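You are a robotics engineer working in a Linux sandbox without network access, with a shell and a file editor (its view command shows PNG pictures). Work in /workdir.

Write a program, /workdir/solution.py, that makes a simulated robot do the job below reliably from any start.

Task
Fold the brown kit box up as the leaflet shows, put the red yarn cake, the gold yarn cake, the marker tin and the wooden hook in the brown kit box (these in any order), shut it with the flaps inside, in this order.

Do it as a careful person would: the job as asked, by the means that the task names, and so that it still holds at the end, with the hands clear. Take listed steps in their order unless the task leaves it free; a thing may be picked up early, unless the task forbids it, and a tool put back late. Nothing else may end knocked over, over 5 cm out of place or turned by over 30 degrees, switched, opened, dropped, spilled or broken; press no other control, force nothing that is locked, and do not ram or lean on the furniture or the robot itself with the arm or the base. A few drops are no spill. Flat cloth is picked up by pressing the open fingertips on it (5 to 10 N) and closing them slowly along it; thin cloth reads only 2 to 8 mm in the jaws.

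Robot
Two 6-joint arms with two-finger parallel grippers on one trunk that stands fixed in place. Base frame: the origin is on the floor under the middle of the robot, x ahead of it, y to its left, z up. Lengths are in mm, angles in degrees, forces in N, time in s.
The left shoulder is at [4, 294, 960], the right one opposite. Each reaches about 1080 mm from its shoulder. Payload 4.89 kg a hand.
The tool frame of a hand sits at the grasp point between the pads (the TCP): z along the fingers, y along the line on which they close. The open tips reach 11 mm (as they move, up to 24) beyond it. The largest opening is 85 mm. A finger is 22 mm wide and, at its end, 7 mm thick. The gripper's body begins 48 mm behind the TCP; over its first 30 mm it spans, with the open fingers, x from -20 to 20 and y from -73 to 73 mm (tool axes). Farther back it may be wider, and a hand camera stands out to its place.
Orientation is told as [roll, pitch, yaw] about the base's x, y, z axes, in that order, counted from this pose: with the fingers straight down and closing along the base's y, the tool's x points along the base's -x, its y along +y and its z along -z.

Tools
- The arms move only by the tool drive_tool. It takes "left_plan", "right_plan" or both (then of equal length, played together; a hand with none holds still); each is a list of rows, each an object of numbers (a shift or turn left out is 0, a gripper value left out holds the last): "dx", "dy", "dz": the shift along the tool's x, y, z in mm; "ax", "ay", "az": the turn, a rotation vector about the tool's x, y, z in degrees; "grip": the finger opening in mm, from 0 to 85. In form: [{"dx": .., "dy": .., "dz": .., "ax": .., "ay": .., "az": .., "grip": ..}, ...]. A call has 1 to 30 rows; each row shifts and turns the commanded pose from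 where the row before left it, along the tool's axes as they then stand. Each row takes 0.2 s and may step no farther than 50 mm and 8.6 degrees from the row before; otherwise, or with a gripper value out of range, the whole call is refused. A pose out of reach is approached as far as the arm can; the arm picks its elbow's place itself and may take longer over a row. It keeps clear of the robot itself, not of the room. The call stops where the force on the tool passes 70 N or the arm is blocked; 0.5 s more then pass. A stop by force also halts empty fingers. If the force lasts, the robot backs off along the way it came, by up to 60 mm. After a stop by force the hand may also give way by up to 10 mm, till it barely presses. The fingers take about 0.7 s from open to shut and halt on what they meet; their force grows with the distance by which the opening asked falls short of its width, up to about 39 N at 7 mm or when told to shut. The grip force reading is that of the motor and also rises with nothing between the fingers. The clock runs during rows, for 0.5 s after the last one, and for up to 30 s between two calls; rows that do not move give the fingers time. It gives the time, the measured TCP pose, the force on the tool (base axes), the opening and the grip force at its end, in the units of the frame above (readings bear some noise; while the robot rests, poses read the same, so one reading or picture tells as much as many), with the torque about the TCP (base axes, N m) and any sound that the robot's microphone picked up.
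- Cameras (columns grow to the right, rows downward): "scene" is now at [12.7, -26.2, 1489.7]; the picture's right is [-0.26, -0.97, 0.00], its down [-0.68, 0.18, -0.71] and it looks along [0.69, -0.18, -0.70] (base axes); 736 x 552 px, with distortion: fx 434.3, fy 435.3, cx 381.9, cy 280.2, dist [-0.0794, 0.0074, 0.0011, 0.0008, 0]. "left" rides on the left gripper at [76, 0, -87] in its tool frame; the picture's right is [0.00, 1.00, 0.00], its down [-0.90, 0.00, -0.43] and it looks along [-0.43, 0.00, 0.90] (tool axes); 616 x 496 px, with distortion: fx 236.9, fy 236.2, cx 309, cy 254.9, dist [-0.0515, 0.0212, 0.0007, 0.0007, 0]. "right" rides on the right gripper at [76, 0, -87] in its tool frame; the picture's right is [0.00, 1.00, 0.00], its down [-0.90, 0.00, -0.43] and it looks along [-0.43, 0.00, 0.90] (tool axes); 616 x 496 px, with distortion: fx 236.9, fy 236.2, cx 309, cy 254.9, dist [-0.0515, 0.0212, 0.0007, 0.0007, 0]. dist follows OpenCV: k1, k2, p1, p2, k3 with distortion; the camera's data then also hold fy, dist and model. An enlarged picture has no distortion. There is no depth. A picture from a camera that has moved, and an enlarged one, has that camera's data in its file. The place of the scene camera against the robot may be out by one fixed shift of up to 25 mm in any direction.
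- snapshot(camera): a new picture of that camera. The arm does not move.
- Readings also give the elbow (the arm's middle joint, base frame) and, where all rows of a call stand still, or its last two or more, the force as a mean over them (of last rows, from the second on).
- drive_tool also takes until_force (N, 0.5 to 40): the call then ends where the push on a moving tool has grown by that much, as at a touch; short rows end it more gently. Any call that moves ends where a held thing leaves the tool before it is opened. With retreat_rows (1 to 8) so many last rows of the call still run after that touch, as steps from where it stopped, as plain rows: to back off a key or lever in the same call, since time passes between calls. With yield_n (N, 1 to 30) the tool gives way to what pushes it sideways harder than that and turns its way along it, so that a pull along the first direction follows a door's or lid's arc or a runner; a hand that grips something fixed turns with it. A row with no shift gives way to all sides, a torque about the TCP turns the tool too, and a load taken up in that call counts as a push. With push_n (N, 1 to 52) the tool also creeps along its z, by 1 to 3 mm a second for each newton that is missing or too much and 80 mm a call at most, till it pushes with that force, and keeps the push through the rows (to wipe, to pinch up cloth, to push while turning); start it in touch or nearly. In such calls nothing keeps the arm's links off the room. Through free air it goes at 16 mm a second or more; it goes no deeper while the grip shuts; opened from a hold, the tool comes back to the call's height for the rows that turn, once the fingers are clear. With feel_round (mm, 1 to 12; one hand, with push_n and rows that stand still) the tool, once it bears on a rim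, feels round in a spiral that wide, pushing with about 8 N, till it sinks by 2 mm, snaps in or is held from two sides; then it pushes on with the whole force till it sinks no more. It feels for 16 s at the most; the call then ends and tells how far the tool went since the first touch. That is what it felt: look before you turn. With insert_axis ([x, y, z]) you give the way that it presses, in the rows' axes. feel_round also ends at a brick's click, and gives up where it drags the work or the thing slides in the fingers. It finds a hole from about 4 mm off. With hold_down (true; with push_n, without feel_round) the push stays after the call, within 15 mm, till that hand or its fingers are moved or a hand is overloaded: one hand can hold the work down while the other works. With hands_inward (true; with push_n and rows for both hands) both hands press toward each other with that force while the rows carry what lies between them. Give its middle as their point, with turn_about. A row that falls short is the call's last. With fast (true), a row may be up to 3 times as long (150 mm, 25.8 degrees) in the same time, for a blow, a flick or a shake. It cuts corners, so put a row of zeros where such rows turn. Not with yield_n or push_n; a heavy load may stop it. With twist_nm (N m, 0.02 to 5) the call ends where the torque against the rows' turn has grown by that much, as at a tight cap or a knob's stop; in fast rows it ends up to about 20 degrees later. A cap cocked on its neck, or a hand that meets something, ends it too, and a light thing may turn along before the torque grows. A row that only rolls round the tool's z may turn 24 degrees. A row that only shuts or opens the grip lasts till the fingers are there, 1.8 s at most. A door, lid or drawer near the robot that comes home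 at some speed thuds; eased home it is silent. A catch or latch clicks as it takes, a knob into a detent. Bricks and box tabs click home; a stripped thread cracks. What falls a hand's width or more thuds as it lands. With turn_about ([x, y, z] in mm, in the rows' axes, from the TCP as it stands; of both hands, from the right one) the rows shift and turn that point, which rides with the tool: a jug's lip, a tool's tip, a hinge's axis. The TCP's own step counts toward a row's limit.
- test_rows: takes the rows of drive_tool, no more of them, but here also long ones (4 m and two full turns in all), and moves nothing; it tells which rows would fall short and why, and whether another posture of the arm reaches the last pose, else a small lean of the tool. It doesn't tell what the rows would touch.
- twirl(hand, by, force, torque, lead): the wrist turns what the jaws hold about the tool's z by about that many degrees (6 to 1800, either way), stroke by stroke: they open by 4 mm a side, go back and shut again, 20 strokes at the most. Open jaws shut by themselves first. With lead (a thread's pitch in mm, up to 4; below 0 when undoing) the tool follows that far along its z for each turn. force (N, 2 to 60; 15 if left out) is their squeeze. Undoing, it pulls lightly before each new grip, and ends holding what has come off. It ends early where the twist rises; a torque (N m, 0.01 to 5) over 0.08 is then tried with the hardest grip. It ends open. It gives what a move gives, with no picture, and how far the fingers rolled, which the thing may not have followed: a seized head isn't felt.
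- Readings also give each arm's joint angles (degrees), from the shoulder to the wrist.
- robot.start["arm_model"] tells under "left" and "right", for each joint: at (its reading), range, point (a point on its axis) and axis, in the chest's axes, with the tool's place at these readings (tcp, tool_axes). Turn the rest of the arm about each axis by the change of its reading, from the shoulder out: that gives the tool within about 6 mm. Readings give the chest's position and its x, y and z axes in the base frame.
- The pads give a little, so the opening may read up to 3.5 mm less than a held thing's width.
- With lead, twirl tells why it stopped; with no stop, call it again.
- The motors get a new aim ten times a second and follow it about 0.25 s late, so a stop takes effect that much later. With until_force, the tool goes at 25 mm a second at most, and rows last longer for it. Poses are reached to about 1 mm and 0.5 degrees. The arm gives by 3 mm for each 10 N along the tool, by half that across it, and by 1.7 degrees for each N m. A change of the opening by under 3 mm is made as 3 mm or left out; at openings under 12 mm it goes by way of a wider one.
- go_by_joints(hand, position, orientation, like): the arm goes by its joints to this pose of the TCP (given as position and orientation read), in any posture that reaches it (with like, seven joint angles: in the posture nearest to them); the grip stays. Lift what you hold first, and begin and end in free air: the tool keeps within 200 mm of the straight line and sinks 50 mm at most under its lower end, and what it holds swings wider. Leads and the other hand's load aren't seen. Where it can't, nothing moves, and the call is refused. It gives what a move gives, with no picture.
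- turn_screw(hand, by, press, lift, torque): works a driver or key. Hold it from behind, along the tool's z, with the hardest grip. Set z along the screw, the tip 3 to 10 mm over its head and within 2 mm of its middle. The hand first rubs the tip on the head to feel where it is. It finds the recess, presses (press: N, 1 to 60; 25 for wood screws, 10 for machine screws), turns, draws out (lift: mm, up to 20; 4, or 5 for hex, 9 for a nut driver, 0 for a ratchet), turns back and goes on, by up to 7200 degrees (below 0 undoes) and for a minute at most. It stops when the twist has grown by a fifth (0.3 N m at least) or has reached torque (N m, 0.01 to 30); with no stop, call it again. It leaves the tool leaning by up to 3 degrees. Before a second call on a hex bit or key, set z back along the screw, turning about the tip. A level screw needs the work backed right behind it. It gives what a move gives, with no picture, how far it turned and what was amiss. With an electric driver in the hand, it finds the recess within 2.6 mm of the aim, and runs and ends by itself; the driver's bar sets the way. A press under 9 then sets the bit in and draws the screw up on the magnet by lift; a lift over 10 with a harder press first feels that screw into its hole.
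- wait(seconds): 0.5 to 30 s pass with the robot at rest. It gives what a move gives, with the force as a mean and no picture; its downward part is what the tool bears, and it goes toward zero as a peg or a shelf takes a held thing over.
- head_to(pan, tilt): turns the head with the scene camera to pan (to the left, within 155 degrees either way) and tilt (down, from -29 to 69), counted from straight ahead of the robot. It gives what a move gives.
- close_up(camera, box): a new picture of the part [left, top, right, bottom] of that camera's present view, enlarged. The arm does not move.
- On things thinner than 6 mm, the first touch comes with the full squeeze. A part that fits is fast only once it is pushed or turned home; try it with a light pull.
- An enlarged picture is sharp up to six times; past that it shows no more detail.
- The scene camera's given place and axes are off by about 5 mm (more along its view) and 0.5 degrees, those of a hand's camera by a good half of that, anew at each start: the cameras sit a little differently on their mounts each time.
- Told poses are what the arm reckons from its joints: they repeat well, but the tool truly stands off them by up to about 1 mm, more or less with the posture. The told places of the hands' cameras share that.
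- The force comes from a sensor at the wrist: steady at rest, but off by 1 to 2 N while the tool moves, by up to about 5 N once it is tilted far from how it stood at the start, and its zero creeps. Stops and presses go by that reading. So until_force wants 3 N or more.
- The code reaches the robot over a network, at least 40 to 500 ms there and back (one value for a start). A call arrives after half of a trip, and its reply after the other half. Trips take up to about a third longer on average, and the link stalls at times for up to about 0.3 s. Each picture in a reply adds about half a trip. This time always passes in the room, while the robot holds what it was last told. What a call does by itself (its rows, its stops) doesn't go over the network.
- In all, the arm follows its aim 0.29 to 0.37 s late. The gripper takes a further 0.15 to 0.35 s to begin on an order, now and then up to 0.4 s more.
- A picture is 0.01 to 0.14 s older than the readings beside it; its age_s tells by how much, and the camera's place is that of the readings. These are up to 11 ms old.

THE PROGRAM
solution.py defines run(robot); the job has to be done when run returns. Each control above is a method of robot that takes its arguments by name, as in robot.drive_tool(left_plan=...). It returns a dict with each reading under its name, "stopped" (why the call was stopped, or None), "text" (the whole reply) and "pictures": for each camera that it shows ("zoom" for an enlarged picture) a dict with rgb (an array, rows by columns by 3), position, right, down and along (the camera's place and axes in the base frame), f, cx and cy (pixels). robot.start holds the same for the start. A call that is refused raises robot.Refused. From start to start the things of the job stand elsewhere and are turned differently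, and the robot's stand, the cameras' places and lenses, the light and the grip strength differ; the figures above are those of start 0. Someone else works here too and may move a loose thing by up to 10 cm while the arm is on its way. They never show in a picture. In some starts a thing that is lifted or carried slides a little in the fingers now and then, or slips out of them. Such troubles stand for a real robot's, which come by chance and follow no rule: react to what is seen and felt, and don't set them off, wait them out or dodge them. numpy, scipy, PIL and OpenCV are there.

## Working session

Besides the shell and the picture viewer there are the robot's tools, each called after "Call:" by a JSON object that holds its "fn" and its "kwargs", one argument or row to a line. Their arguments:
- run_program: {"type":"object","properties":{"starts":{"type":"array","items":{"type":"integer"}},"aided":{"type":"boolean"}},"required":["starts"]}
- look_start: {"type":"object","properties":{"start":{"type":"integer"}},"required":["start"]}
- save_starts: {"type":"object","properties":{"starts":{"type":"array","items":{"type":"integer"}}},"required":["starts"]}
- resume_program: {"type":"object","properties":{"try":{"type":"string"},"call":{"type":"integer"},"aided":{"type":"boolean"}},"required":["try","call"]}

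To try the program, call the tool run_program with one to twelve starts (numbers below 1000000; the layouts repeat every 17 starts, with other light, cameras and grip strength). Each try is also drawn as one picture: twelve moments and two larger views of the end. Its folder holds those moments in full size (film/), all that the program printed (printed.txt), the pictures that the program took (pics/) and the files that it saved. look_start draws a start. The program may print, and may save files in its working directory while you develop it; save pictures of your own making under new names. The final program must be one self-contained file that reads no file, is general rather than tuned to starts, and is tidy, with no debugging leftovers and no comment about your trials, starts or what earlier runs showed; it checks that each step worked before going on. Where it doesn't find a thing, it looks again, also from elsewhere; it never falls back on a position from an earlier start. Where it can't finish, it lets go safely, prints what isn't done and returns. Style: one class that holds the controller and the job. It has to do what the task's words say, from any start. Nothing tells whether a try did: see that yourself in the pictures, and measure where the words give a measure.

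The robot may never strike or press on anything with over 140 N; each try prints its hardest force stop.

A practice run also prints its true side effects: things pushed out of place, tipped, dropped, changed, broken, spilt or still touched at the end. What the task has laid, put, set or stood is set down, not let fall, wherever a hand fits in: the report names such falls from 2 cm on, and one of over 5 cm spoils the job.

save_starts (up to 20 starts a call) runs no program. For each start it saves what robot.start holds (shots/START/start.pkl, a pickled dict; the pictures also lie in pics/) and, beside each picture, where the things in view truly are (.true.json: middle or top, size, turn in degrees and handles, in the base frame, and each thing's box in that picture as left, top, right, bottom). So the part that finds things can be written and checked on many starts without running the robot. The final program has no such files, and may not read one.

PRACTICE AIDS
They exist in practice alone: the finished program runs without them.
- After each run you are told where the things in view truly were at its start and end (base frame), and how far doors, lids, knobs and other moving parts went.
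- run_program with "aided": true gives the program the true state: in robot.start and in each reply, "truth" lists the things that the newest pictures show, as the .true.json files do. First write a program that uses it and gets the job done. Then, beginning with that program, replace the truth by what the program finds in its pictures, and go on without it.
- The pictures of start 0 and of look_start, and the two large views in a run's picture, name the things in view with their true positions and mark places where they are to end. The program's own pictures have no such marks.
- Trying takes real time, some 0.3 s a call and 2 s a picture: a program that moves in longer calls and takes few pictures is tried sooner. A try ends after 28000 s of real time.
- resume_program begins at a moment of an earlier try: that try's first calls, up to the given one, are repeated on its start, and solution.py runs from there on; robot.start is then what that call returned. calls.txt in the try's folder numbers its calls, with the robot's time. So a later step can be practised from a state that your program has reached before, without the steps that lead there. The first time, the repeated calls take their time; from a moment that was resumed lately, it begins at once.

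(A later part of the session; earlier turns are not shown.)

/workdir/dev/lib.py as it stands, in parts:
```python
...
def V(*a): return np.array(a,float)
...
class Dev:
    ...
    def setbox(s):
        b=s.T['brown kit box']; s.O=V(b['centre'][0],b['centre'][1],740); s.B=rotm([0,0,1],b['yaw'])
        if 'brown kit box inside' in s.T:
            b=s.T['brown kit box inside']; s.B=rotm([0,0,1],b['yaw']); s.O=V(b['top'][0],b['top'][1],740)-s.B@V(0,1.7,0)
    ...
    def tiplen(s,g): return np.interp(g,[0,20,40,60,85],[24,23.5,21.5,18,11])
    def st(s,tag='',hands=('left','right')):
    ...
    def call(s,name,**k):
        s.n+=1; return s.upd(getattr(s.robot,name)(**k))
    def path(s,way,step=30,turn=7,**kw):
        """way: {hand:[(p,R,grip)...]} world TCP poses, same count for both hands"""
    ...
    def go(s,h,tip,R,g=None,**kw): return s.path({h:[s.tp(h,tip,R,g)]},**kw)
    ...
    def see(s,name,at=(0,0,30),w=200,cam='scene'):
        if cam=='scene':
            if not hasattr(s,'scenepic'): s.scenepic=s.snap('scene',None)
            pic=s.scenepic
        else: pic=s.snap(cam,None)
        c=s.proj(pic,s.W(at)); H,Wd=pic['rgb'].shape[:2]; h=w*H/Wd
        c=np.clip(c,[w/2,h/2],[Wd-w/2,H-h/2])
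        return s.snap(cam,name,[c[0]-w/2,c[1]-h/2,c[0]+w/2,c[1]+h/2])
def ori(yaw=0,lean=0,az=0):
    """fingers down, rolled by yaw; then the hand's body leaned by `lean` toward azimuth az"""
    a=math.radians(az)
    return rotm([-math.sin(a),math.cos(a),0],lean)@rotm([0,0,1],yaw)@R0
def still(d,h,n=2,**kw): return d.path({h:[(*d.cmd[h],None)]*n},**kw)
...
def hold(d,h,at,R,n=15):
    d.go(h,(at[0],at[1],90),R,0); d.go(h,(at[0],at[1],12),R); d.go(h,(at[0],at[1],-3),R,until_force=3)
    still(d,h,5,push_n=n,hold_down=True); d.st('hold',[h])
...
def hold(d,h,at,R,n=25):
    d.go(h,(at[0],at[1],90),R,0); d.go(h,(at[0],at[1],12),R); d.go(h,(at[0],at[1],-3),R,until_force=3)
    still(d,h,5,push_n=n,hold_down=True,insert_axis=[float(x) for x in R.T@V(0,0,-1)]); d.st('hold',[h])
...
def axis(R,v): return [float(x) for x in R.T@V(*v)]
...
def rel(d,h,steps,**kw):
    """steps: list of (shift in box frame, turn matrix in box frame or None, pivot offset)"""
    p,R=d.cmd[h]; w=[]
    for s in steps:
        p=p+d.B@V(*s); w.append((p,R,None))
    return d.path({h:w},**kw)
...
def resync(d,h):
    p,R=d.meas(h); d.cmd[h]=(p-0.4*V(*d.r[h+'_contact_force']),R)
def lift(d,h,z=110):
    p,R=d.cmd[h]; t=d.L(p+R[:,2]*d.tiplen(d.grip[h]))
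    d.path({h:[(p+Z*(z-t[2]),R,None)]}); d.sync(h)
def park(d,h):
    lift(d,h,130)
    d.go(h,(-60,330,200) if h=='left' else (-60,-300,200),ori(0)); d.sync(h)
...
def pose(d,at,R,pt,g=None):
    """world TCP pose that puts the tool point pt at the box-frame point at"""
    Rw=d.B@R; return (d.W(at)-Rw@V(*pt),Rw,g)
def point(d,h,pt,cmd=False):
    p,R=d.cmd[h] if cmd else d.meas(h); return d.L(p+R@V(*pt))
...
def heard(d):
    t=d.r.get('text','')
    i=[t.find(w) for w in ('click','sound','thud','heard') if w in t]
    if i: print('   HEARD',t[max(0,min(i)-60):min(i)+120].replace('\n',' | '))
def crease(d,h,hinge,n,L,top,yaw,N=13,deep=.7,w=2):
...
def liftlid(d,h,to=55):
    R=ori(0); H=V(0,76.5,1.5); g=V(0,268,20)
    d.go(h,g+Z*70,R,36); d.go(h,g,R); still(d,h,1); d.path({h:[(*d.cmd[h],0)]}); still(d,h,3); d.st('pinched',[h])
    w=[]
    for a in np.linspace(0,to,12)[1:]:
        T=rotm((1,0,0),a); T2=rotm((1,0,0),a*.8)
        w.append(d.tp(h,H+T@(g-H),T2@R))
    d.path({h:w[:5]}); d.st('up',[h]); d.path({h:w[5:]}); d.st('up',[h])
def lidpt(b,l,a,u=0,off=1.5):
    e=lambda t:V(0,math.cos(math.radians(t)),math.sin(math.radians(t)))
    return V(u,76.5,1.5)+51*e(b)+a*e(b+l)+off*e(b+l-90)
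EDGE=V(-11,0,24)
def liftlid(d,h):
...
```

View /workdir/pics/sheet.png

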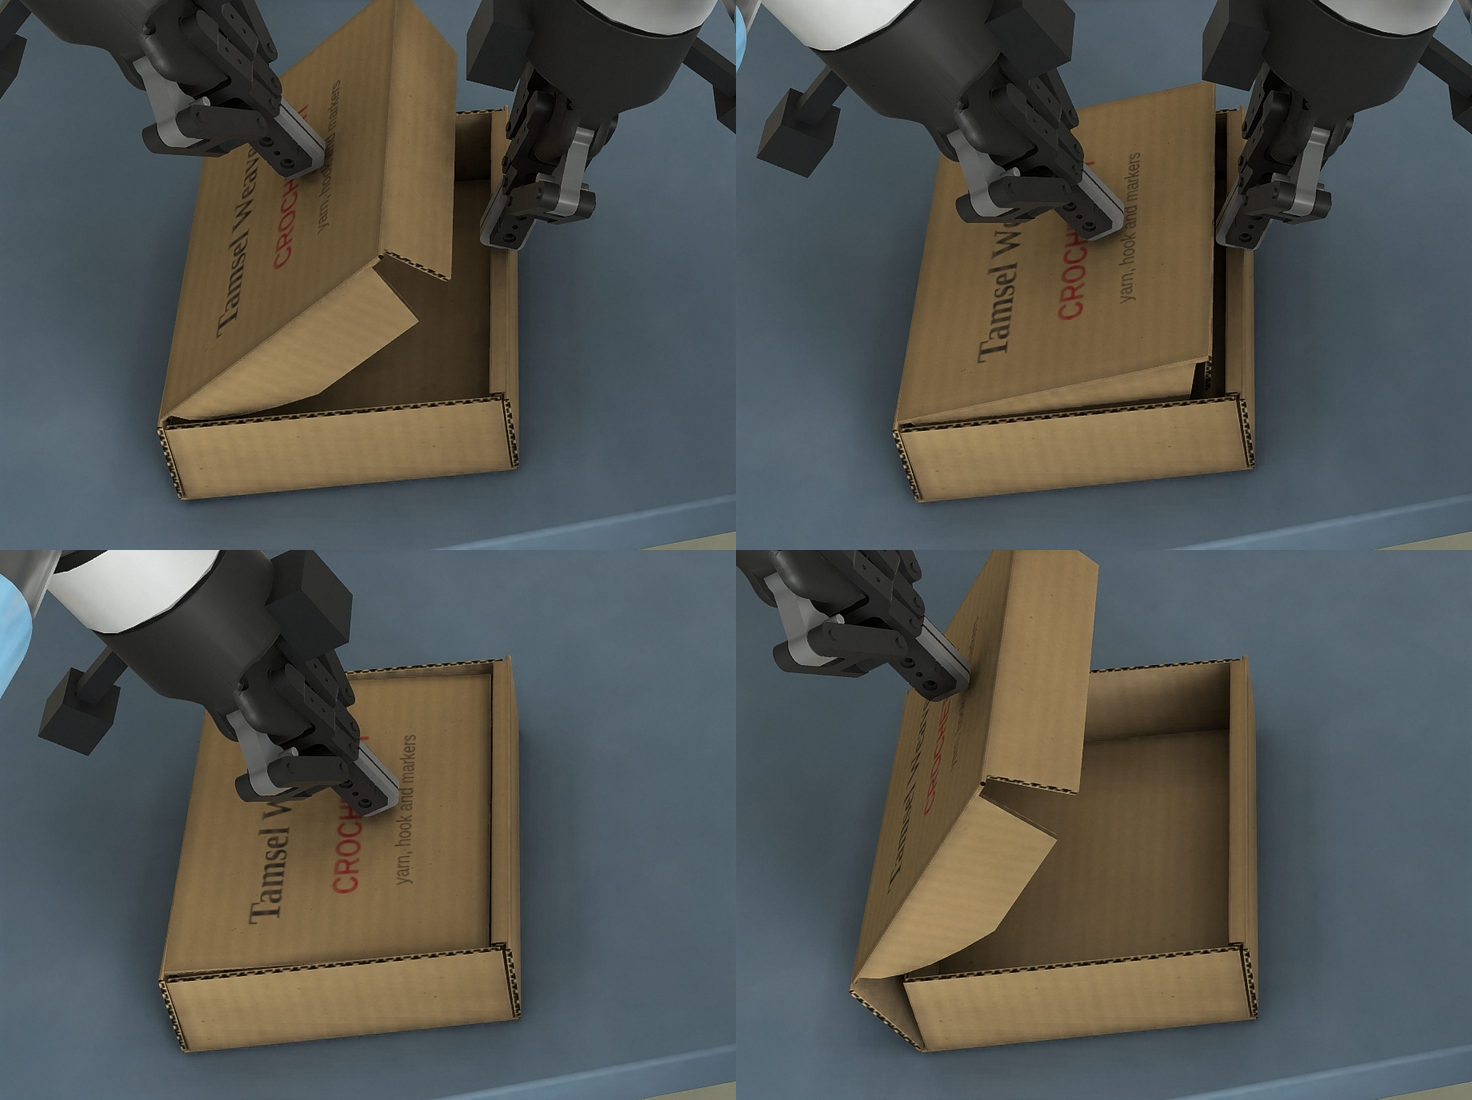

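```bash
cd /workdir && cat > dev/e11.py <<'EOF'
def run(robot):
    d=Dev(robot)
    d.see('s',(0,50,50),200); d.setbox(); d.grip['left']=0; d.grip['right']=0
    h='left'; go=lambda w,**k:d.path({h:w},**k)
    def at(b,l,a,lean): return pose(d,lidpt(b,l,a),ori(-90,lean,90),EDGE)
    for n in (1,3):
        go([at(90,l,105,25) for l in (84,90)],step=6)
        for i in range(n): d.call('wait',seconds=30)
        d.st('held',[h])
        for l in (85,75,65,55,45,35,25):
            go([at(90,l,105,25)],step=6); d.st(f'off{l}',[h])
        d.call('wait',seconds=10); d.st('rest',[h])
        go([at(90,l,105,25) for l in (40,50,60,70,80)],step=6); d.st('in',[h])
EOF
./mk e11.py
```

```text
(no output)
```

Call:
{"fn": "resume_program", "kwargs": {
  "try": "033_start6",
  "call": 272,
  "aided": true
}}

```text
start 6: the program ran to its end; ended at 697 s after 26 calls; force stops 0; side effects: none; picture: runs/034_start6/film.png
truly, at the start (base frame, mm): brown kit box middle [768.0, -53.0, 741.0], turned -4.0 degrees; yarn cake middle [612.0, -308.0, 756.0], turned -72.0 degrees; brown kit box inside top [768.0, -51.0, 743.0], turned -4.0 degrees; yarn cake middle [903.0, -375.0, 756.0], turned 109.0 degrees; marker tin middle [777.0, -304.0, 749.0], turned -22.0 degrees; wooden hook middle [745.0, -465.0, 748.0], turned 100.0 degrees; brown kit box left back ear middle [653.0, 56.0, 741.0], turned to 0.0 degrees (shut 90.0, open 0.0); brown kit box left side middle [646.0, -45.0, 741.0], turned to 0.0 degrees (shut 90.0, open 0.0); brown kit box left lid wing middle [669.0, 156.0, 741.0], turned to 0.0 degrees (shut 90.0, open 0.0); brown kit box back wall middle [774.0, 49.0, 741.0], turned to -0.0 degrees (shut 90.0, open 0.0); brown kit box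 left front ear middle [639.0, -147.0, 741.0], turned to -0.0 degrees (shut 90.0, open 0.0); brown kit box lid middle [780.0, 146.0, 741.0], turned to 0.0 degrees (shut 90.0, open 0.0); brown kit box inner wall middle [758.0, -212.0, 741.0], turned to -0.0 degrees (shut 90.0, open 0.0); brown kit box lid flap middle [786.0, 238.0, 741.0], turned to 0.0 degrees (shut 90.0, open 0.0); brown kit box front wall middle [761.0, -155.0, 741.0], turned to -0.0 degrees (shut 90.0, open 0.0); crown band middle [686.0, -745.0, 774.0], turned -90.0 degrees
truly, at the end (base frame, mm): brown kit box middle [681.0, -86.0, 741.0], turned -5.0 degrees; yarn cake middle [612.0, -308.0, 756.0], turned -72.0 degrees; brown kit box inside top [681.0, -84.0, 743.0], turned -5.0 degrees; yarn cake middle [903.0, -375.0, 756.0], turned 109.0 degrees; marker tin middle [777.0, -304.0, 749.0], turned -22.0 degrees; wooden hook middle [745.0, -465.0, 748.0], turned 100.0 degrees; brown kit box lid middle [688.0, -4.0, 849.0], turned to 57.7 degrees (shut 90.0, open 0.0); brown kit box back wall middle [689.0, 6.0, 762.0], turned to 52.9 degrees (shut 90.0, open 0.0); brown kit box wall top middle [675.0, -159.0, 793.0], turned to 89.2 degrees (shut 90.0, open 0.0); brown kit box left back ear middle [619.0, -6.0, 767.0], turned to 87.4 degrees (shut 90.0, open 0.0); brown kit box right back ear middle [754.0, -18.0, 767.0], turned to 88.0 degrees (shut 90.0, open 0.0); brown kit box left lid wing middle [597.0, -16.0, 845.0], turned to 98.0 degrees (shut 90.0, open 0.0); brown kit box right lid wing middle [775.0, -30.0, 845.0], turned to 97.6 degrees (shut 90.0, open 0.0); brown kit box lid flap middle [684.0, -48.0, 906.0], turned to 96.5 degrees (shut 90.0, open 0.0); brown kit box front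 wall middle [675.0, -163.0, 767.0], turned to 89.4 degrees (shut 90.0, open 0.0); brown kit box inner wall middle [675.0, -155.0, 768.0], turned to 90.0 degrees (shut 90.0, open 0.0)
truly, parts that move: brown kit box left back ear turns from 90 (shut) to 0 (open) degrees: 0 at the start, 0 to 90 on the way, 87.4 at the end; brown kit box left side turns from 90 (shut) to 0 (open) degrees: 0 at the start, 0 to 89.9 on the way, 89.7 at the end; brown kit box left lid wing turns from 90 (shut) to 0 (open) degrees: 0 at the start, 0 to 98.3 on the way, 98 at the end; brown kit box back wall turns from 90 (shut) to 0 (open) degrees: -0 at the start, -0 to 90.5 on the way, 52.9 at the end; brown kit box left front ear turns from 90 (shut) to 0 (open) degrees: -0 at the start, -0 to 89.6 on the way, 89.6 at the end; brown kit box lid turns from 90 (shut) to 0 (open) degrees: 0 at the start, 0 to 93.1 on the way, 57.7 at the end; brown kit box inner wall turns from 90 (shut) to 0 (open) degrees: -0 at the start, -0 to 90 on the way, 90 at the end; brown kit box lid flap turns from 90 (shut) to 0 (open) degrees: 0 at the start, 0 to 107.8 on the way, 96.5 at the end
```

```bash
cd /workdir && ./pr | sed 's/LS=.*IW=90//'; tail -2 $(ls -d runs/* | sort -V | tail -1)/calls.txt
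```

```text
runs/034_start6
[4] held t=548 L tip[1.1 -18.5 53.1] F[-3.7 0.5 18.6] g0 ERR4 box[2.1 -0.8 0. ] -6 LS=90 RS=91 LF=90 FW=89 WT=89 BW=90 LID=93 FL=104 LW=98 RW=98
[5] off85 t=549 L tip[0.4 -18.1 53.8] F[-0.6 -0.9 0.7] g0 ERR5 box[1. 0.1 0. ] -6 LS=90 RS=91 LF=90 FW=89 WT=89 BW=90 LID=93 FL=103 LW=98 RW=98
[6] off75 t=550 L tip[0.7 -15.2 71.7] F[-1.7 -0.9 -1.1] g0 ERR5 box[1. 0.1 0. ] -6 LS=90 RS=91 LF=90 FW=89 WT=89 BW=87 LID=84 FL=97 LW=98 RW=98
[7] off65 t=552 L tip[0.3 -8.4 88.8] F[-1.6 -1.2 -1.2] g0 ERR5 box[1.1 -0.9 0. ] -6 LS=90 RS=91 LB=89 FW=89 WT=89 BW=85 LID=73 FL=97 LW=98 RW=98
[8] off55 t=554 L tip[0.4 1.9 105.1] F[-1.6 -1.2 -1. ] g0 ERR4 box[1.1 -0.9 0. ] -6 LS=90 LB=89 RB=89 FW=89 WT=89 BW=83 LID=65 FL=97 LW=98 RW=98
[9] off45 t=556 L tip[0.8 13.3 119. ] F[-1. -1. -1.4] g0 ERR4 box[1.1 -0.9 0. ] -6 LS=90 RS=91 LB=89 RB=89 WT=89 BW=80 LID=59 FL=97 LW=98 RW=98
[10] off35 t=558 L tip[-0.8 28. 131.2] F[-1.7 -0.5 -1.3] g0 ERR4 box[1.1 -0.9 0. ] -6 LS=90 RS=91 LB=89 RB=89 WT=89 BW=74 LID=57 FL=97 LW=98 RW=98
[11] off25 t=560 L tip[-0.4 43.6 139.7] F[-0.5 -1.9 -1.5] g0 ERR4 box[1.1 -0.9 0. ] -6 LS=90 RS=91 LB=88 RB=89 WT=89 BW=66 LID=57 FL=97 LW=98 RW=98
[12] rest t=571 L tip[-0.3 43.7 139.6] F[-0.6 -2. -1.5] g0 ERR4 box[1.1 -0.9 0. ] -6 LS=90 RS=91 LB=88 RB=89 WT=89 BW=66 LID=58 FL=97 LW=98 RW=98
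[13] in t=576 L tip[-0.6 -16.5 63.7] F[-2.3 -0.3 0.6] g0 ERR4 box[2.1 -115.3 0. ] -5 LF=90 LB=88 RB=88 FW=89 WT=89 BW=61 LID=60 FL=97 LW=98 RW=98
[17] held t=670 L tip[0.4 -18.4 45.1] F[-1.7 -1.7 -0.4] g0 ERR4 box[2.5 -132.3 0. ] -5 LF=90 LB=87 RB=88 FW=89 WT=89 BW=55 LID=58 FL=96 LW=98 RW=98
[18] off85 t=671 L tip[0.3 -18.6 54.2] F[-1.2 -0.1 -1.5] g0 ERR4 box[2.5 -132.3 0. ] -5 LF=90 LB=87 RB=88 FW=89 WT=89 BW=53 LID=58 FL=96 LW=98 RW=98
[19] off75 t=673 L tip[-0.2 -15. 72.2] F[-2. -1.4 -1.4] g0 ERR4 box[2.5 -132.3 0. ] -5 LF=90 LB=87 RB=88 FW=89 WT=89 BW=53 LID=58 FL=96 LW=98 RW=98
[20] off65 t=674 L tip[-0.1 -8.3 89.8] F[-1.2 -1. -1.2] g0 ERR4 box[2.5 -132.3 0. ] -5 LF=90 LB=87 RB=88 FW=89 WT=89 BW=53 LID=58 FL=96 LW=98 RW=98
[21] off55 t=676 L tip[-0.3 1.9 105.4] F[-1.4 -0.7 -1.3] g0 ERR4 box[2.5 -132.3 0. ] -5 LF=90 LB=87 RB=88 FW=89 WT=89 BW=53 LID=58 FL=96 LW=98 RW=98
[22] off45 t=678 L tip[0.1 13. 119. ] F[-1.6 -1.1 -0.7] g0 ERR4 box[2.5 -132.3 0. ] -5 LF=90 LB=87 RB=88 FW=89 WT=89 BW=53 LID=58 FL=96 LW=98 RW=98
[23] off35 t=680 L tip[-0.3 27.3 130.7] F[-1.6 -0.9 -1.2] g0 ERR4 box[2.5 -132.3 0. ] -5 LF=90 LB=87 RB=88 FW=89 WT=89 BW=53 LID=58 FL=96 LW=98 RW=98
[24] off25 t=681 L tip[-0.5 43.5 139.4] F[-1.6 -1.1 -1.6] g0 ERR4 box[2.5 -132.3 0. ] -5 LS=90 RS=91 LF=90 FW=89 WT=89 BW=53 LID=58 FL=96 LW=98 RW=98
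[25] rest t=692 L tip[-0.5 43.4 139.4] F[-1.8 -1.4 -1.5] g0 ERR4 box[2.5 -132.3 0. ] -5 LS=90 RS=91 LF=90 FW=89 WT=89 BW=53 LID=58 FL=96 LW=98 RW=98
[26] in t=697 L tip[0. -17.4 62.9] F[-1.5 -0.1 -0.6] g0 ERR5 box[2.5 -132.3 0. ] -5 LF=90 LB=87 RB=88 FW=89 WT=89 BW=53 LID=58 FL=96 LW=98 RW=98
297 691.9 s wait
298 697.0 s drive_tool
```

```bash
cd /workdir
cat >> dev/lib.py <<'EOF'
def backfinger(d,b,l,a,lean,g,gap=0):
    """front finger of ori(0) on the lid's outer face"""
    R=ori(0,lean,90); t=d.tiplen(g); p=lidpt(b,l,a,off=1.5+gap); n=lidpt(b,l,a,off=1)-lidpt(b,l,a,off=0)
    cs=[V(0,-g/2,t),V(0,-g/2-6.5,t),V(0,-g/2-13,t-6.5)]
    sink=max(-(R@(c-cs[0]))@n for c in cs)
    return pose(d,p+n*sink,R,cs[0],g)
def straddle(d,th,g=76,zA=40,press=0):
    A=V(0,78-press,zA); a=70
    for _ in range(8): Bp=lidpt(90,90-th,a); a+=g-np.linalg.norm(Bp-A)
    lean=math.degrees(math.atan2(Bp[2]-A[2],A[1]-Bp[1]))
    return pose(d,A,ori(0,lean,90),V(0,g/2,d.tiplen(g)),g)
EOF
cat > dev/e12.py <<'EOF'
def run(robot):
    d=Dev(robot)
    d.see('s',(0,150,30),200); d.setbox(); d.grip['left']=0; d.grip['right']=0
    h='left'
    crease(d,h,(0,270.5),(0,1),44.5,115,-90,17,4); d.setbox()
    crease(d,h,(-92,215),(-1,0),44.5,173,0); d.setbox()
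    crease(d,h,(92,215),(1,0),44.5,173,0)
    park(d,h)
    resync(d,'right'); lift(d,'right',120)
    hold(d,'right',(0,-15),ori(90,30,-90),20,(-2,0)); d.setbox()
    liftlid(d,h)
    resync(d,'right'); lift(d,'right',120); d.setbox()
    h='right'; R=ori(90,40,-90); P=V(-5,0,24)
    d.path({h:[pose(d,V(0,-78,110),R,P),pose(d,V(0,-78,60),R,P)]})
    d.path({h:[pose(d,V(0,-78,45),R,P)]},until_force=3)
    still(d,h,5,push_n=15,hold_down=True,insert_axis=axis(R,(0,0,-1))); d.st(f'hold {point(d,h,P)}',[h])
    h='left'; go=lambda w,**k:d.path({h:w},**k)
    go([pose(d,V(0,260,70),ori(-90,50,90),EDGE),backfinger(d,30,0,110,70,0,15)]); d.st('ready',[h])
    go([backfinger(d,*x) for x in ((45,4,105,68,0),(60,8,100,60,0),(75,12,90,55,0),(90,18,85,50,0),(90,30,80,45,20),(90,42,75,40,45),(90,54,72,38,70))],step=15); d.st('54',[h])
    go([straddle(d,28)],step=8); d.st('straddle')
    d.see('a',(0,0,70),170)
EOF
./mk e12.py
```

```text
(no output)
```

Call:
{"fn": "resume_program", "kwargs": {
  "try": "030_start6",
  "call": 179,
  "aided": true
}}

```text
start 6: the program ran to its end; ended at 475 s after 66 calls; force stops 0; side effects: kit box front is still touched; kit box roll is still touched; kit box back is still touched; kit box lid is still touched; picture: runs/035_start6/film.png
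truly, at the start (base frame, mm): brown kit box middle [768.0, -53.0, 741.0], turned -4.0 degrees; yarn cake middle [612.0, -308.0, 756.0], turned -72.0 degrees; brown kit box inside top [768.0, -51.0, 743.0], turned -4.0 degrees; yarn cake middle [903.0, -375.0, 756.0], turned 109.0 degrees; marker tin middle [777.0, -304.0, 749.0], turned -22.0 degrees; wooden hook middle [745.0, -465.0, 748.0], turned 100.0 degrees; brown kit box left back ear middle [653.0, 56.0, 741.0], turned to 0.0 degrees (shut 90.0, open 0.0); brown kit box left side middle [646.0, -45.0, 741.0], turned to 0.0 degrees (shut 90.0, open 0.0); brown kit box left lid wing middle [669.0, 156.0, 741.0], turned to 0.0 degrees (shut 90.0, open 0.0); brown kit box back wall middle [774.0, 49.0, 741.0], turned to -0.0 degrees (shut 90.0, open 0.0); brown kit box left front ear middle [639.0, -147.0, 741.0], turned to -0.0 degrees (shut 90.0, open 0.0); brown kit box lid middle [780.0, 146.0, 741.0], turned to 0.0 degrees (shut 90.0, open 0.0); brown kit box inner wall middle [758.0, -212.0, 741.0], turned to -0.0 degrees (shut 90.0, open 0.0); brown kit box lid flap middle [786.0, 238.0, 741.0], turned to 0.0 degrees (shut 90.0, open 0.0); brown kit box front wall middle [761.0, -155.0, 741.0], turned to -0.0 degrees (shut 90.0, open 0.0); crown band middle [686.0, -745.0, 774.0], turned -90.0 degrees
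truly, at the end (base frame, mm): brown kit box middle [689.0, 48.0, 741.0], turned -6.0 degrees; yarn cake middle [612.0, -308.0, 756.0], turned -72.0 degrees; brown kit box inside top [689.0, 49.0, 743.0], turned -6.0 degrees; yarn cake middle [903.0, -375.0, 756.0], turned 109.0 degrees; marker tin middle [777.0, -304.0, 749.0], turned -22.0 degrees; wooden hook middle [745.0, -465.0, 748.0], turned 100.0 degrees; brown kit box wall top middle [682.0, -25.0, 793.0], turned to 89.3 degrees (shut 90.0, open 0.0); brown kit box front wall middle [682.0, -28.0, 767.0], turned to 90.5 degrees (shut 90.0, open 0.0); brown kit box lid middle [690.0, 61.0, 827.0], turned to 60.5 degrees (shut 90.0, open 0.0); brown kit box inner wall middle [682.0, -21.0, 767.0], turned to 89.9 degrees (shut 90.0, open 0.0); brown kit box back wall middle [697.0, 124.0, 767.0], turned to 90.6 degrees (shut 90.0, open 0.0); brown kit box lid flap middle [683.0, -19.0, 850.0], turned to 62.3 degrees (shut 90.0, open 0.0); brown kit box left front ear middle [615.0, -19.0, 767.0], turned to 90.0 degrees (shut 90.0, open 0.0); brown kit box left back ear middle [628.0, 126.0, 767.0], turned to 92.3 degrees (shut 90.0, open 0.0); brown kit box right back ear middle [763.0, 113.0, 766.0], turned to 92.2 degrees (shut 90.0, open 0.0); brown kit box left lid wing middle [599.0, 57.0, 812.0], turned to 94.8 degrees (shut 90.0, open 0.0)
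truly, parts that move: brown kit box left back ear turns from 90 (shut) to 0 (open) degrees: 0 at the start, -0.5 to 155.2 on the way, 92.3 at the end; brown kit box left side turns from 90 (shut) to 0 (open) degrees: 0 at the start, 0 to 90.2 on the way, 90 at the end; brown kit box left lid wing turns from 90 (shut) to 0 (open) degrees: 0 at the start, 0 to 168 on the way, 94.8 at the end; brown kit box back wall turns from 90 (shut) to 0 (open) degrees: -0 at the start, -0.1 to 90.6 on the way, 90.6 at the end; brown kit box left front ear turns from 90 (shut) to 0 (open) degrees: -0 at the start, -0 to 90 on the way, 90 at the end; brown kit box lid turns from 90 (shut) to 0 (open) degrees: 0 at the start, -0.6 to 60.5 on the way, 60.5 at the end; brown kit box inner wall turns from 90 (shut) to 0 (open) degrees: -0 at the start, -0 to 89.9 on the way, 89.9 at the end; brown kit box lid flap turns from 90 (shut) to 0 (open) degrees: 0 at the start, 0 to 112.7 on the way, 62.3 at the end
```

```bash
cd /workdir && ./pr | sed 's/LS=.*IW=90//'; tail -2 $(ls -d runs/* | sort -V | tail -1)/calls.txt; ./sheet a
```

```text
runs/035_start6
[8] push t=347 L tip[0.2 324.4 -2.3] F[-1.5 16.8 -0.5] g0 -6 
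[9] lift t=349 L tip[0.4 318.1 20.8] F[-1.4 10.5 0.4] g0 -6  FL=33
[10] arc r0=38.4 s0=-1.6 t=351 L tip[0.2 297.6 38. ] F[0.3 5.3 2.1] g0 -6  FL=70
[11] rel t=353 L tip[-1. 325.1 59.3] F[-0.9 -0.4 -0.5] g0 -6  FL=33
[14] top t=359 L tip[-0.5 269.8 32.5] F[0.3 2.4 0.5] g0 -6  FL=112
[16] rel t=365 L tip[-1.4 305. 88.9] F[-0.7 0.1 -0.8] g0 -6  FL=63
[22] push t=375 L tip[-147.8 214.8 1.2] F[-11.1 0.2 4.3] g0 -6  FL=63
[23] lift t=377 L tip[-143. 214.9 20.9] F[-9.6 0.1 -1.4] g0 -6  FL=63 LW=28
[24] arc r0=40.4 s0=0.3 t=379 L tip[-122. 214.8 40.9] F[-6. 1.6 2.8] g0 -6  FL=63 LW=68
[25] rel t=381 L tip[-149.1 215. 62. ] F[-0.8 -0.1 -0.9] g0 -6  FL=63 LW=32
[28] top t=387 L tip[-70.5 215.3 10.5] F[-2.7 0.5 2.4] g0 ERR4 -6  FL=63 LW=167
[30] rel t=393 L tip[-127.2 214.7 91.2] F[-1.1 -0.2 -1.1] g0 -6  FL=63 LW=95
[36] push t=402 L tip[143.7 215.9 1.1] F[12.1 -0.7 1.6] g0 -6  FL=63 LW=95
[37] lift t=405 L tip[138. 216.3 22.4] F[8.3 1.3 -1.2] g0 box[-1.1 0.9 -0. ] -5  FL=63 LW=95 RW=30
[38] arc r0=40.8 s0=-3.8 t=407 L tip[118.9 215.6 40.4] F[4.4 2.3 2. ] g0 box[-1.1 0.9 -0. ] -5  FL=63 LW=95 RW=66
[39] rel t=408 L tip[145.6 214.6 59.7] F[-0.1 -0. -1.2] g0 box[-1.1 0.9 -0. ] -5  FL=63 LW=95 RW=31
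[42] top t=414 L tip[70.9 214.5 10.5] F[-1.3 0.7 3.7] g0 ERR4 box[-1.1 0.9 -0. ] -5  FL=63 LW=95 RW=165
[44] rel t=420 L tip[127.6 214.5 89.7] F[-0.6 -0.2 -1. ] g0 box[-1.1 0.9 -0. ] -5  FL=63 LW=95 RW=94
[51] hold t=434 R tip[-0.5 -14.9 8.3] F[-2. -2.3 20. ] g0 box[-1.1 0.9 -0. ] -5  FL=63
[53] under t=441 L tip[0.8 263.8 -22.2] F[-1.5 -1. -2.4] g0 -5  FL=63
[54] up t=444 L tip[0.3 253.3 43.7] F[-2.5 -0.3 -2.7] g0 -5  LID=9 FL=63
[55] up t=446 L tip[-0.1 179.6 128. ] F[-2.2 0. -3.1] g0 -5  LID=11 FL=62 LW=95 RW=94
[56] up t=449 L tip[-0. 54.9 151.9] F[-1.6 1.2 -2. ] g0 -5  BW=90 LID=17 FL=62 LW=95
[58] back t=456 L tip[0.1 217.8 84.7] F[-1.4 -1. -1.1] g0 -5  LID=4 FL=62 LW=95
[62] hold [1.4 -79. 51.6] t=463 R tip[1.4 -82.8 48.3] F[-4. -4.8 13.8] g0 box[-0.1 1. 0. ] -6  LID=4 FL=62 LW=95 RW=94
[63] ready t=467 L tip[-0.1 230.4 57.1] F[-1.9 -1.1 -2.7] g0 box[-0.1 1. 0. ] -6  LID=4 FL=62 LW=95 RW=94
[64] 54 t=472 L tip[-0.1 48.8 75.9] F[-1.1 2.3 4.3] g72 box[-0.1 1. 0. ] -6 LF=90 LB=90 RB=90 FW=90 WT=89 IW=90 BW=90 LID=53 FL=62 LW=95
[65] straddle t=475 L tip[0.2 51.5 64.4] F[-2.1 7.5 4.5] g80 ERR3 R tip[1.4 -83.5 47.7] F[-4.2 -5.4 15.4] g0 box[-0.1 1. 0. ] -6 LF=90 LB=92 RB=92 FW=90 WT=89 IW=90 BW=91 LID=60 FL=62 LW=95
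244 474.6 s drive_tool
245 474.9 s close_up
```

View /workdir/pics/sheet.png

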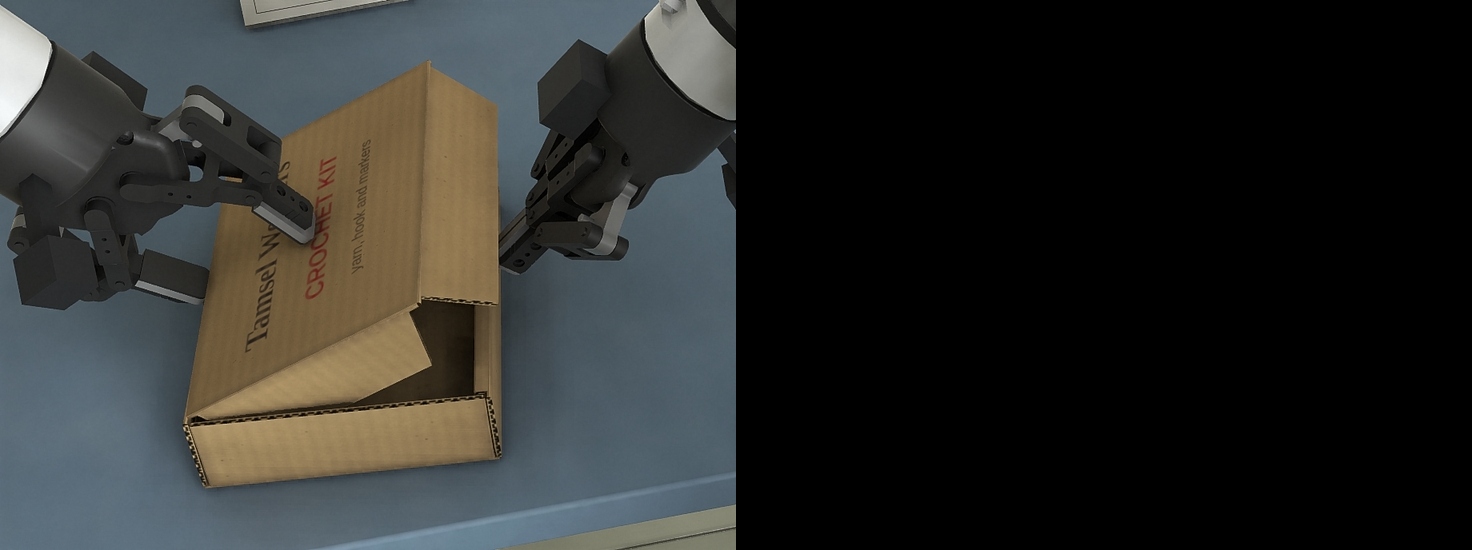

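```bash
cd /workdir && cat > dev/e13.py <<'EOF'
def run(robot):
    d=Dev(robot)
    d.see('s',(0,50,30),200); d.setbox(); d.grip['left']=76; d.grip['right']=0
    resync(d,'right'); d.cmd['left']=straddle(d,28)[:2]
    h='right'; R=ori(90,5,-90)
    rel(d,h,[(0,-8,6),(0,-30,10)]); d.st('free')
    d.path({h:[pose(d,V(0,-105,84),R,EDGE)]}); d.st('ready')
    for v,z in ((-84,81),(-76,73),(-68,66),(-60,61)):
        d.path({h:[pose(d,V(0,v,z),R,EDGE)]},step=6); d.st(f'tuck {point(d,h,EDGE)}')
    d.see('a',(0,0,70),170)
    h='left'; go=lambda w,**k:d.path({h:w},**k)
    for th in (22,17,12):
        go([straddle(d,th)],step=5,turn=2); d.st(f'th{th}')
    d.see('b',(0,0,70),170)
    rel(d,'right',[(0,-10,2),(0,-30,20),(0,-100,50)]); d.st('free')
    for th in (6,0,-3):
        go([straddle(d,th)],step=5,turn=2); d.st(f'th{th}',[h]); heard(d)
    d.call('wait',seconds=3); d.see('c',(0,0,70),170)
    rel(d,'left',[(0,4,4),(0,15,30),(0,100,60)]); d.st('free')
    for i in range(2): d.call('wait',seconds=15); d.st('end',[])
    d.see('d',(0,0,70),170)
EOF
./mk e13.py
```

```text
(no output)
```

Call:
{"fn": "resume_program", "kwargs": {
  "try": "035_start6",
  "call": 245,
  "aided": true
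}}

```text
start 6: the program ran to its end; ended at 535 s after 23 calls; force stops 0; side effects: none; picture: runs/036_start6/film.png
truly, at the start (base frame, mm): brown kit box middle [768.0, -53.0, 741.0], turned -4.0 degrees; yarn cake middle [612.0, -308.0, 756.0], turned -72.0 degrees; brown kit box inside top [768.0, -51.0, 743.0], turned -4.0 degrees; yarn cake middle [903.0, -375.0, 756.0], turned 109.0 degrees; marker tin middle [777.0, -304.0, 749.0], turned -22.0 degrees; wooden hook middle [745.0, -465.0, 748.0], turned 100.0 degrees; brown kit box left back ear middle [653.0, 56.0, 741.0], turned to 0.0 degrees (shut 90.0, open 0.0); brown kit box left side middle [646.0, -45.0, 741.0], turned to 0.0 degrees (shut 90.0, open 0.0); brown kit box left lid wing middle [669.0, 156.0, 741.0], turned to 0.0 degrees (shut 90.0, open 0.0); brown kit box back wall middle [774.0, 49.0, 741.0], turned to -0.0 degrees (shut 90.0, open 0.0); brown kit box left front ear middle [639.0, -147.0, 741.0], turned to -0.0 degrees (shut 90.0, open 0.0); brown kit box lid middle [780.0, 146.0, 741.0], turned to 0.0 degrees (shut 90.0, open 0.0); brown kit box inner wall middle [758.0, -212.0, 741.0], turned to -0.0 degrees (shut 90.0, open 0.0); brown kit box lid flap middle [786.0, 238.0, 741.0], turned to 0.0 degrees (shut 90.0, open 0.0); brown kit box front wall middle [761.0, -155.0, 741.0], turned to -0.0 degrees (shut 90.0, open 0.0); crown band middle [686.0, -745.0, 774.0], turned -90.0 degrees
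truly, at the end (base frame, mm): brown kit box middle [688.0, 37.0, 741.0], turned -6.0 degrees; yarn cake middle [612.0, -308.0, 756.0], turned -72.0 degrees; yarn cake middle [903.0, -375.0, 756.0], turned 109.0 degrees; marker tin middle [777.0, -304.0, 749.0], turned -22.0 degrees; brown kit box wall top middle [681.0, -36.0, 793.0], turned to 89.1 degrees (shut 90.0, open 0.0); brown kit box front wall middle [681.0, -39.0, 767.0], turned to 89.4 degrees (shut 90.0, open 0.0); brown kit box lid flap middle [682.0, -28.0, 765.0], turned to 85.0 degrees (shut 90.0, open 0.0); brown kit box left front ear middle [614.0, -29.0, 767.0], turned to 89.6 degrees (shut 90.0, open 0.0); brown kit box lid middle [689.0, 44.0, 789.0], turned to 94.7 degrees (shut 90.0, open 0.0); brown kit box back wall middle [696.0, 114.0, 767.0], turned to 87.7 degrees (shut 90.0, open 0.0); brown kit box left lid wing middle [599.0, 51.0, 770.0], turned to 94.2 degrees (shut 90.0, open 0.0); brown kit box right lid wing middle [779.0, 33.0, 770.0], turned to 93.3 degrees (shut 90.0, open 0.0); brown kit box left side middle [592.0, 47.0, 767.0], turned to 89.9 degrees (shut 90.0, open 0.0); brown kit box right side middle [784.0, 28.0, 767.0], turned to 91.1 degrees (shut 90.0, open 0.0); brown kit box left back ear middle [628.0, 117.0, 767.0], turned to 89.5 degrees (shut 90.0, open 0.0); leaflet middle [1098.0, -85.0, 873.0], turned -85.0 degrees
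truly, parts that move: brown kit box left back ear turns from 90 (shut) to 0 (open) degrees: 0 at the start, 0 to 92.7 on the way, 89.5 at the end; brown kit box left side turns from 90 (shut) to 0 (open) degrees: 0 at the start, 0 to 90.2 on the way, 89.9 at the end; brown kit box left lid wing turns from 90 (shut) to 0 (open) degrees: 0 at the start, 0 to 168 on the way, 94.2 at the end; brown kit box back wall turns from 90 (shut) to 0 (open) degrees: -0 at the start, -0.1 to 90.6 on the way, 87.7 at the end; brown kit box left front ear turns from 90 (shut) to 0 (open) degrees: -0 at the start, -0 to 90 on the way, 89.6 at the end; brown kit box lid turns from 90 (shut) to 0 (open) degrees: 0 at the start, 0 to 94.7 on the way, 94.7 at the end; brown kit box inner wall turns from 90 (shut) to 0 (open) degrees: -0 at the start, -0 to -0 on the way, -0 at the end; brown kit box lid flap turns from 90 (shut) to 0 (open) degrees: 0 at the start, 0 to 114.2 on the way, 85 at the end
```

```bash
cd /workdir && ./pr 300 | sed 's/L[SF]=.*IW=90//'; tail -2 $(ls -d runs/* | sort -V | tail -1)/calls.txt; ./sheet a b c d
```

```text
runs/036_start6
[3] free t=478 L tip[-1.1 47.2 61.3] F[-1.6 -0.2 0. ] g76 R tip[1.4 -119.7 56.3] F[-2. -0.9 0.4] g0 -6 LS=90 LF=90 LB=91 RB=91 FW=89 WT=89 BW=90 LID=61 FL=62 LW=95 RW=94 STOP row 3 (left hand): the held thing left the tool; the commanded pose is now the measured one
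[4] ready t=480 L tip[-1.1 47.3 61.8] F[-1.3 -0.8 0.4] g76 R tip[0.4 -116.3 83.5] F[-0.1 0.2 0.3] g0 -6 LS=90 LF=90 LB=90 RB=90 FW=89 WT=89 BW=90 LID=61 FL=62 LW=95 RW=94
[5] tuck [-0.2 -84.4 80.6] t=481 L tip[-0.9 47.9 63. ] F[-2. 1.7 1.7] g76 R tip[-0.2 -95.4 79.7] F[-1. -2.3 0.4] g0 -6 LS=90 LF=90 LB=90 RB=90 FW=89 WT=89 BW=90 LID=59 FL=73 LW=95 RW=94
[6] tuck [-0.1 -76.2 72.9] t=482 L tip[-0.8 47.8 63. ] F[-1.9 1.9 2.1] g76 R tip[-0.1 -87.2 72. ] F[0.6 -2. 0.2] g0 -6 LS=90 LF=90 LB=90 RB=90 FW=89 WT=89 BW=90 LID=59 FL=88 LW=95 RW=94
[7] tuck [-0.2 -68.5 65.7] t=484 L tip[-1.1 47.6 62. ] F[-1.1 1. 0.9] g76 R tip[-0.1 -79.5 64.7] F[-0.7 -1.7 1.2] g0 -6 LS=90 LF=90 LB=90 RB=90 FW=89 WT=89 BW=90 LID=60 FL=100 LW=95 RW=94
[8] tuck [-0. -60. 61.4] t=485 L tip[-1.4 47.4 61.6] F[-1.7 1.3 -0.6] g76 R tip[0. -70.9 60.4] F[0.1 -2.1 0.7] g0 -6 LS=90 LF=90 LB=90 RB=90 FW=89 WT=89 BW=90 LID=62 FL=112 LW=95 RW=94
[10] th22 t=487 L tip[-1.4 45.9 60.7] F[-3. 1.5 3.6] g77 R tip[-0.1 -71.4 59.9] F[-0.3 -2.3 0.7] g0 -6 LS=90 LF=90 LB=90 RB=90 FW=89 WT=89 BW=90 LID=65 FL=114 LW=95 RW=94
[11] th17 t=489 L tip[-1.1 43.9 57.8] F[-2.5 0.9 3.4] g77 R tip[0. -71.4 60.1] F[-0.8 -2.1 -0.9] g0 -6 LS=90 LF=90 LB=89 RB=90 FW=89 WT=89 BW=87 LID=74 FL=113 LW=95 RW=94
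[12] th12 t=490 L tip[-0.8 42.5 56.5] F[-2.6 0.2 5.7] g78 R tip[0.1 -71.8 59.8] F[-0.4 -2.9 -1.4] g0 -6 LS=90 LF=90 LB=89 RB=89 FW=89 WT=89 BW=86 LID=78 FL=110 LW=95 RW=94
[14] free t=492 L tip[-1.1 42.2 53.5] F[-1.6 0. 1.3] g76 R tip[0.6 -112.4 83. ] F[-0.1 0.3 0.2] g0 -6 LS=90 LF=90 LB=89 RB=90 FW=89 WT=89 BW=86 LID=81 FL=93 LW=95 RW=94 STOP row 4 (left hand): the held thing left the tool; the commanded pose is now the measured one
[15] th6 t=494 L tip[-1.5 41. 50.6] F[-1.7 0. 1.3] g76 -6 LS=90 LF=90 LB=89 RB=90 FW=89 WT=89 BW=87 LID=86 FL=91 LW=94 RW=93
[16] th0 t=495 L tip[-0.9 39.5 46.3] F[-1.8 -0.5 0.5] g76 -6 LS=90 LF=90 LB=90 RB=90 FW=89 WT=89 BW=88 LID=93 FL=87 LW=94 RW=93
[17] th-3 t=497 L tip[-0.3 39.9 46.1] F[-2. -0.6 3.2] g76 -6 LS=90 LF=90 LB=90 RB=90 FW=89 WT=89 BW=88 LID=95 FL=85 LW=94 RW=93
[20] free t=503 L tip[-2.6 158.5 137.5] F[-1.1 -0.8 -0.7] g76 ERR3 R tip[0.5 -112.3 83.1] F[-0.7 0.5 0.4] g0 -6 LS=90 RS=91 LF=90 LB=90 RB=90 FW=89 WT=89 BW=88 LID=95 FL=85 LW=94 RW=93
[21] end t=519 -6 LS=90 RS=91 LF=90 LB=90 RB=90 FW=89 WT=89 BW=88 LID=95 FL=85 LW=94 RW=93
[22] end t=535 -6 LS=90 RS=91 LF=90 LB=90 RB=90 FW=89 WT=89 BW=88 LID=95 FL=85 LW=94 RW=93
267 534.8 s wait
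268 535.0 s close_up
```

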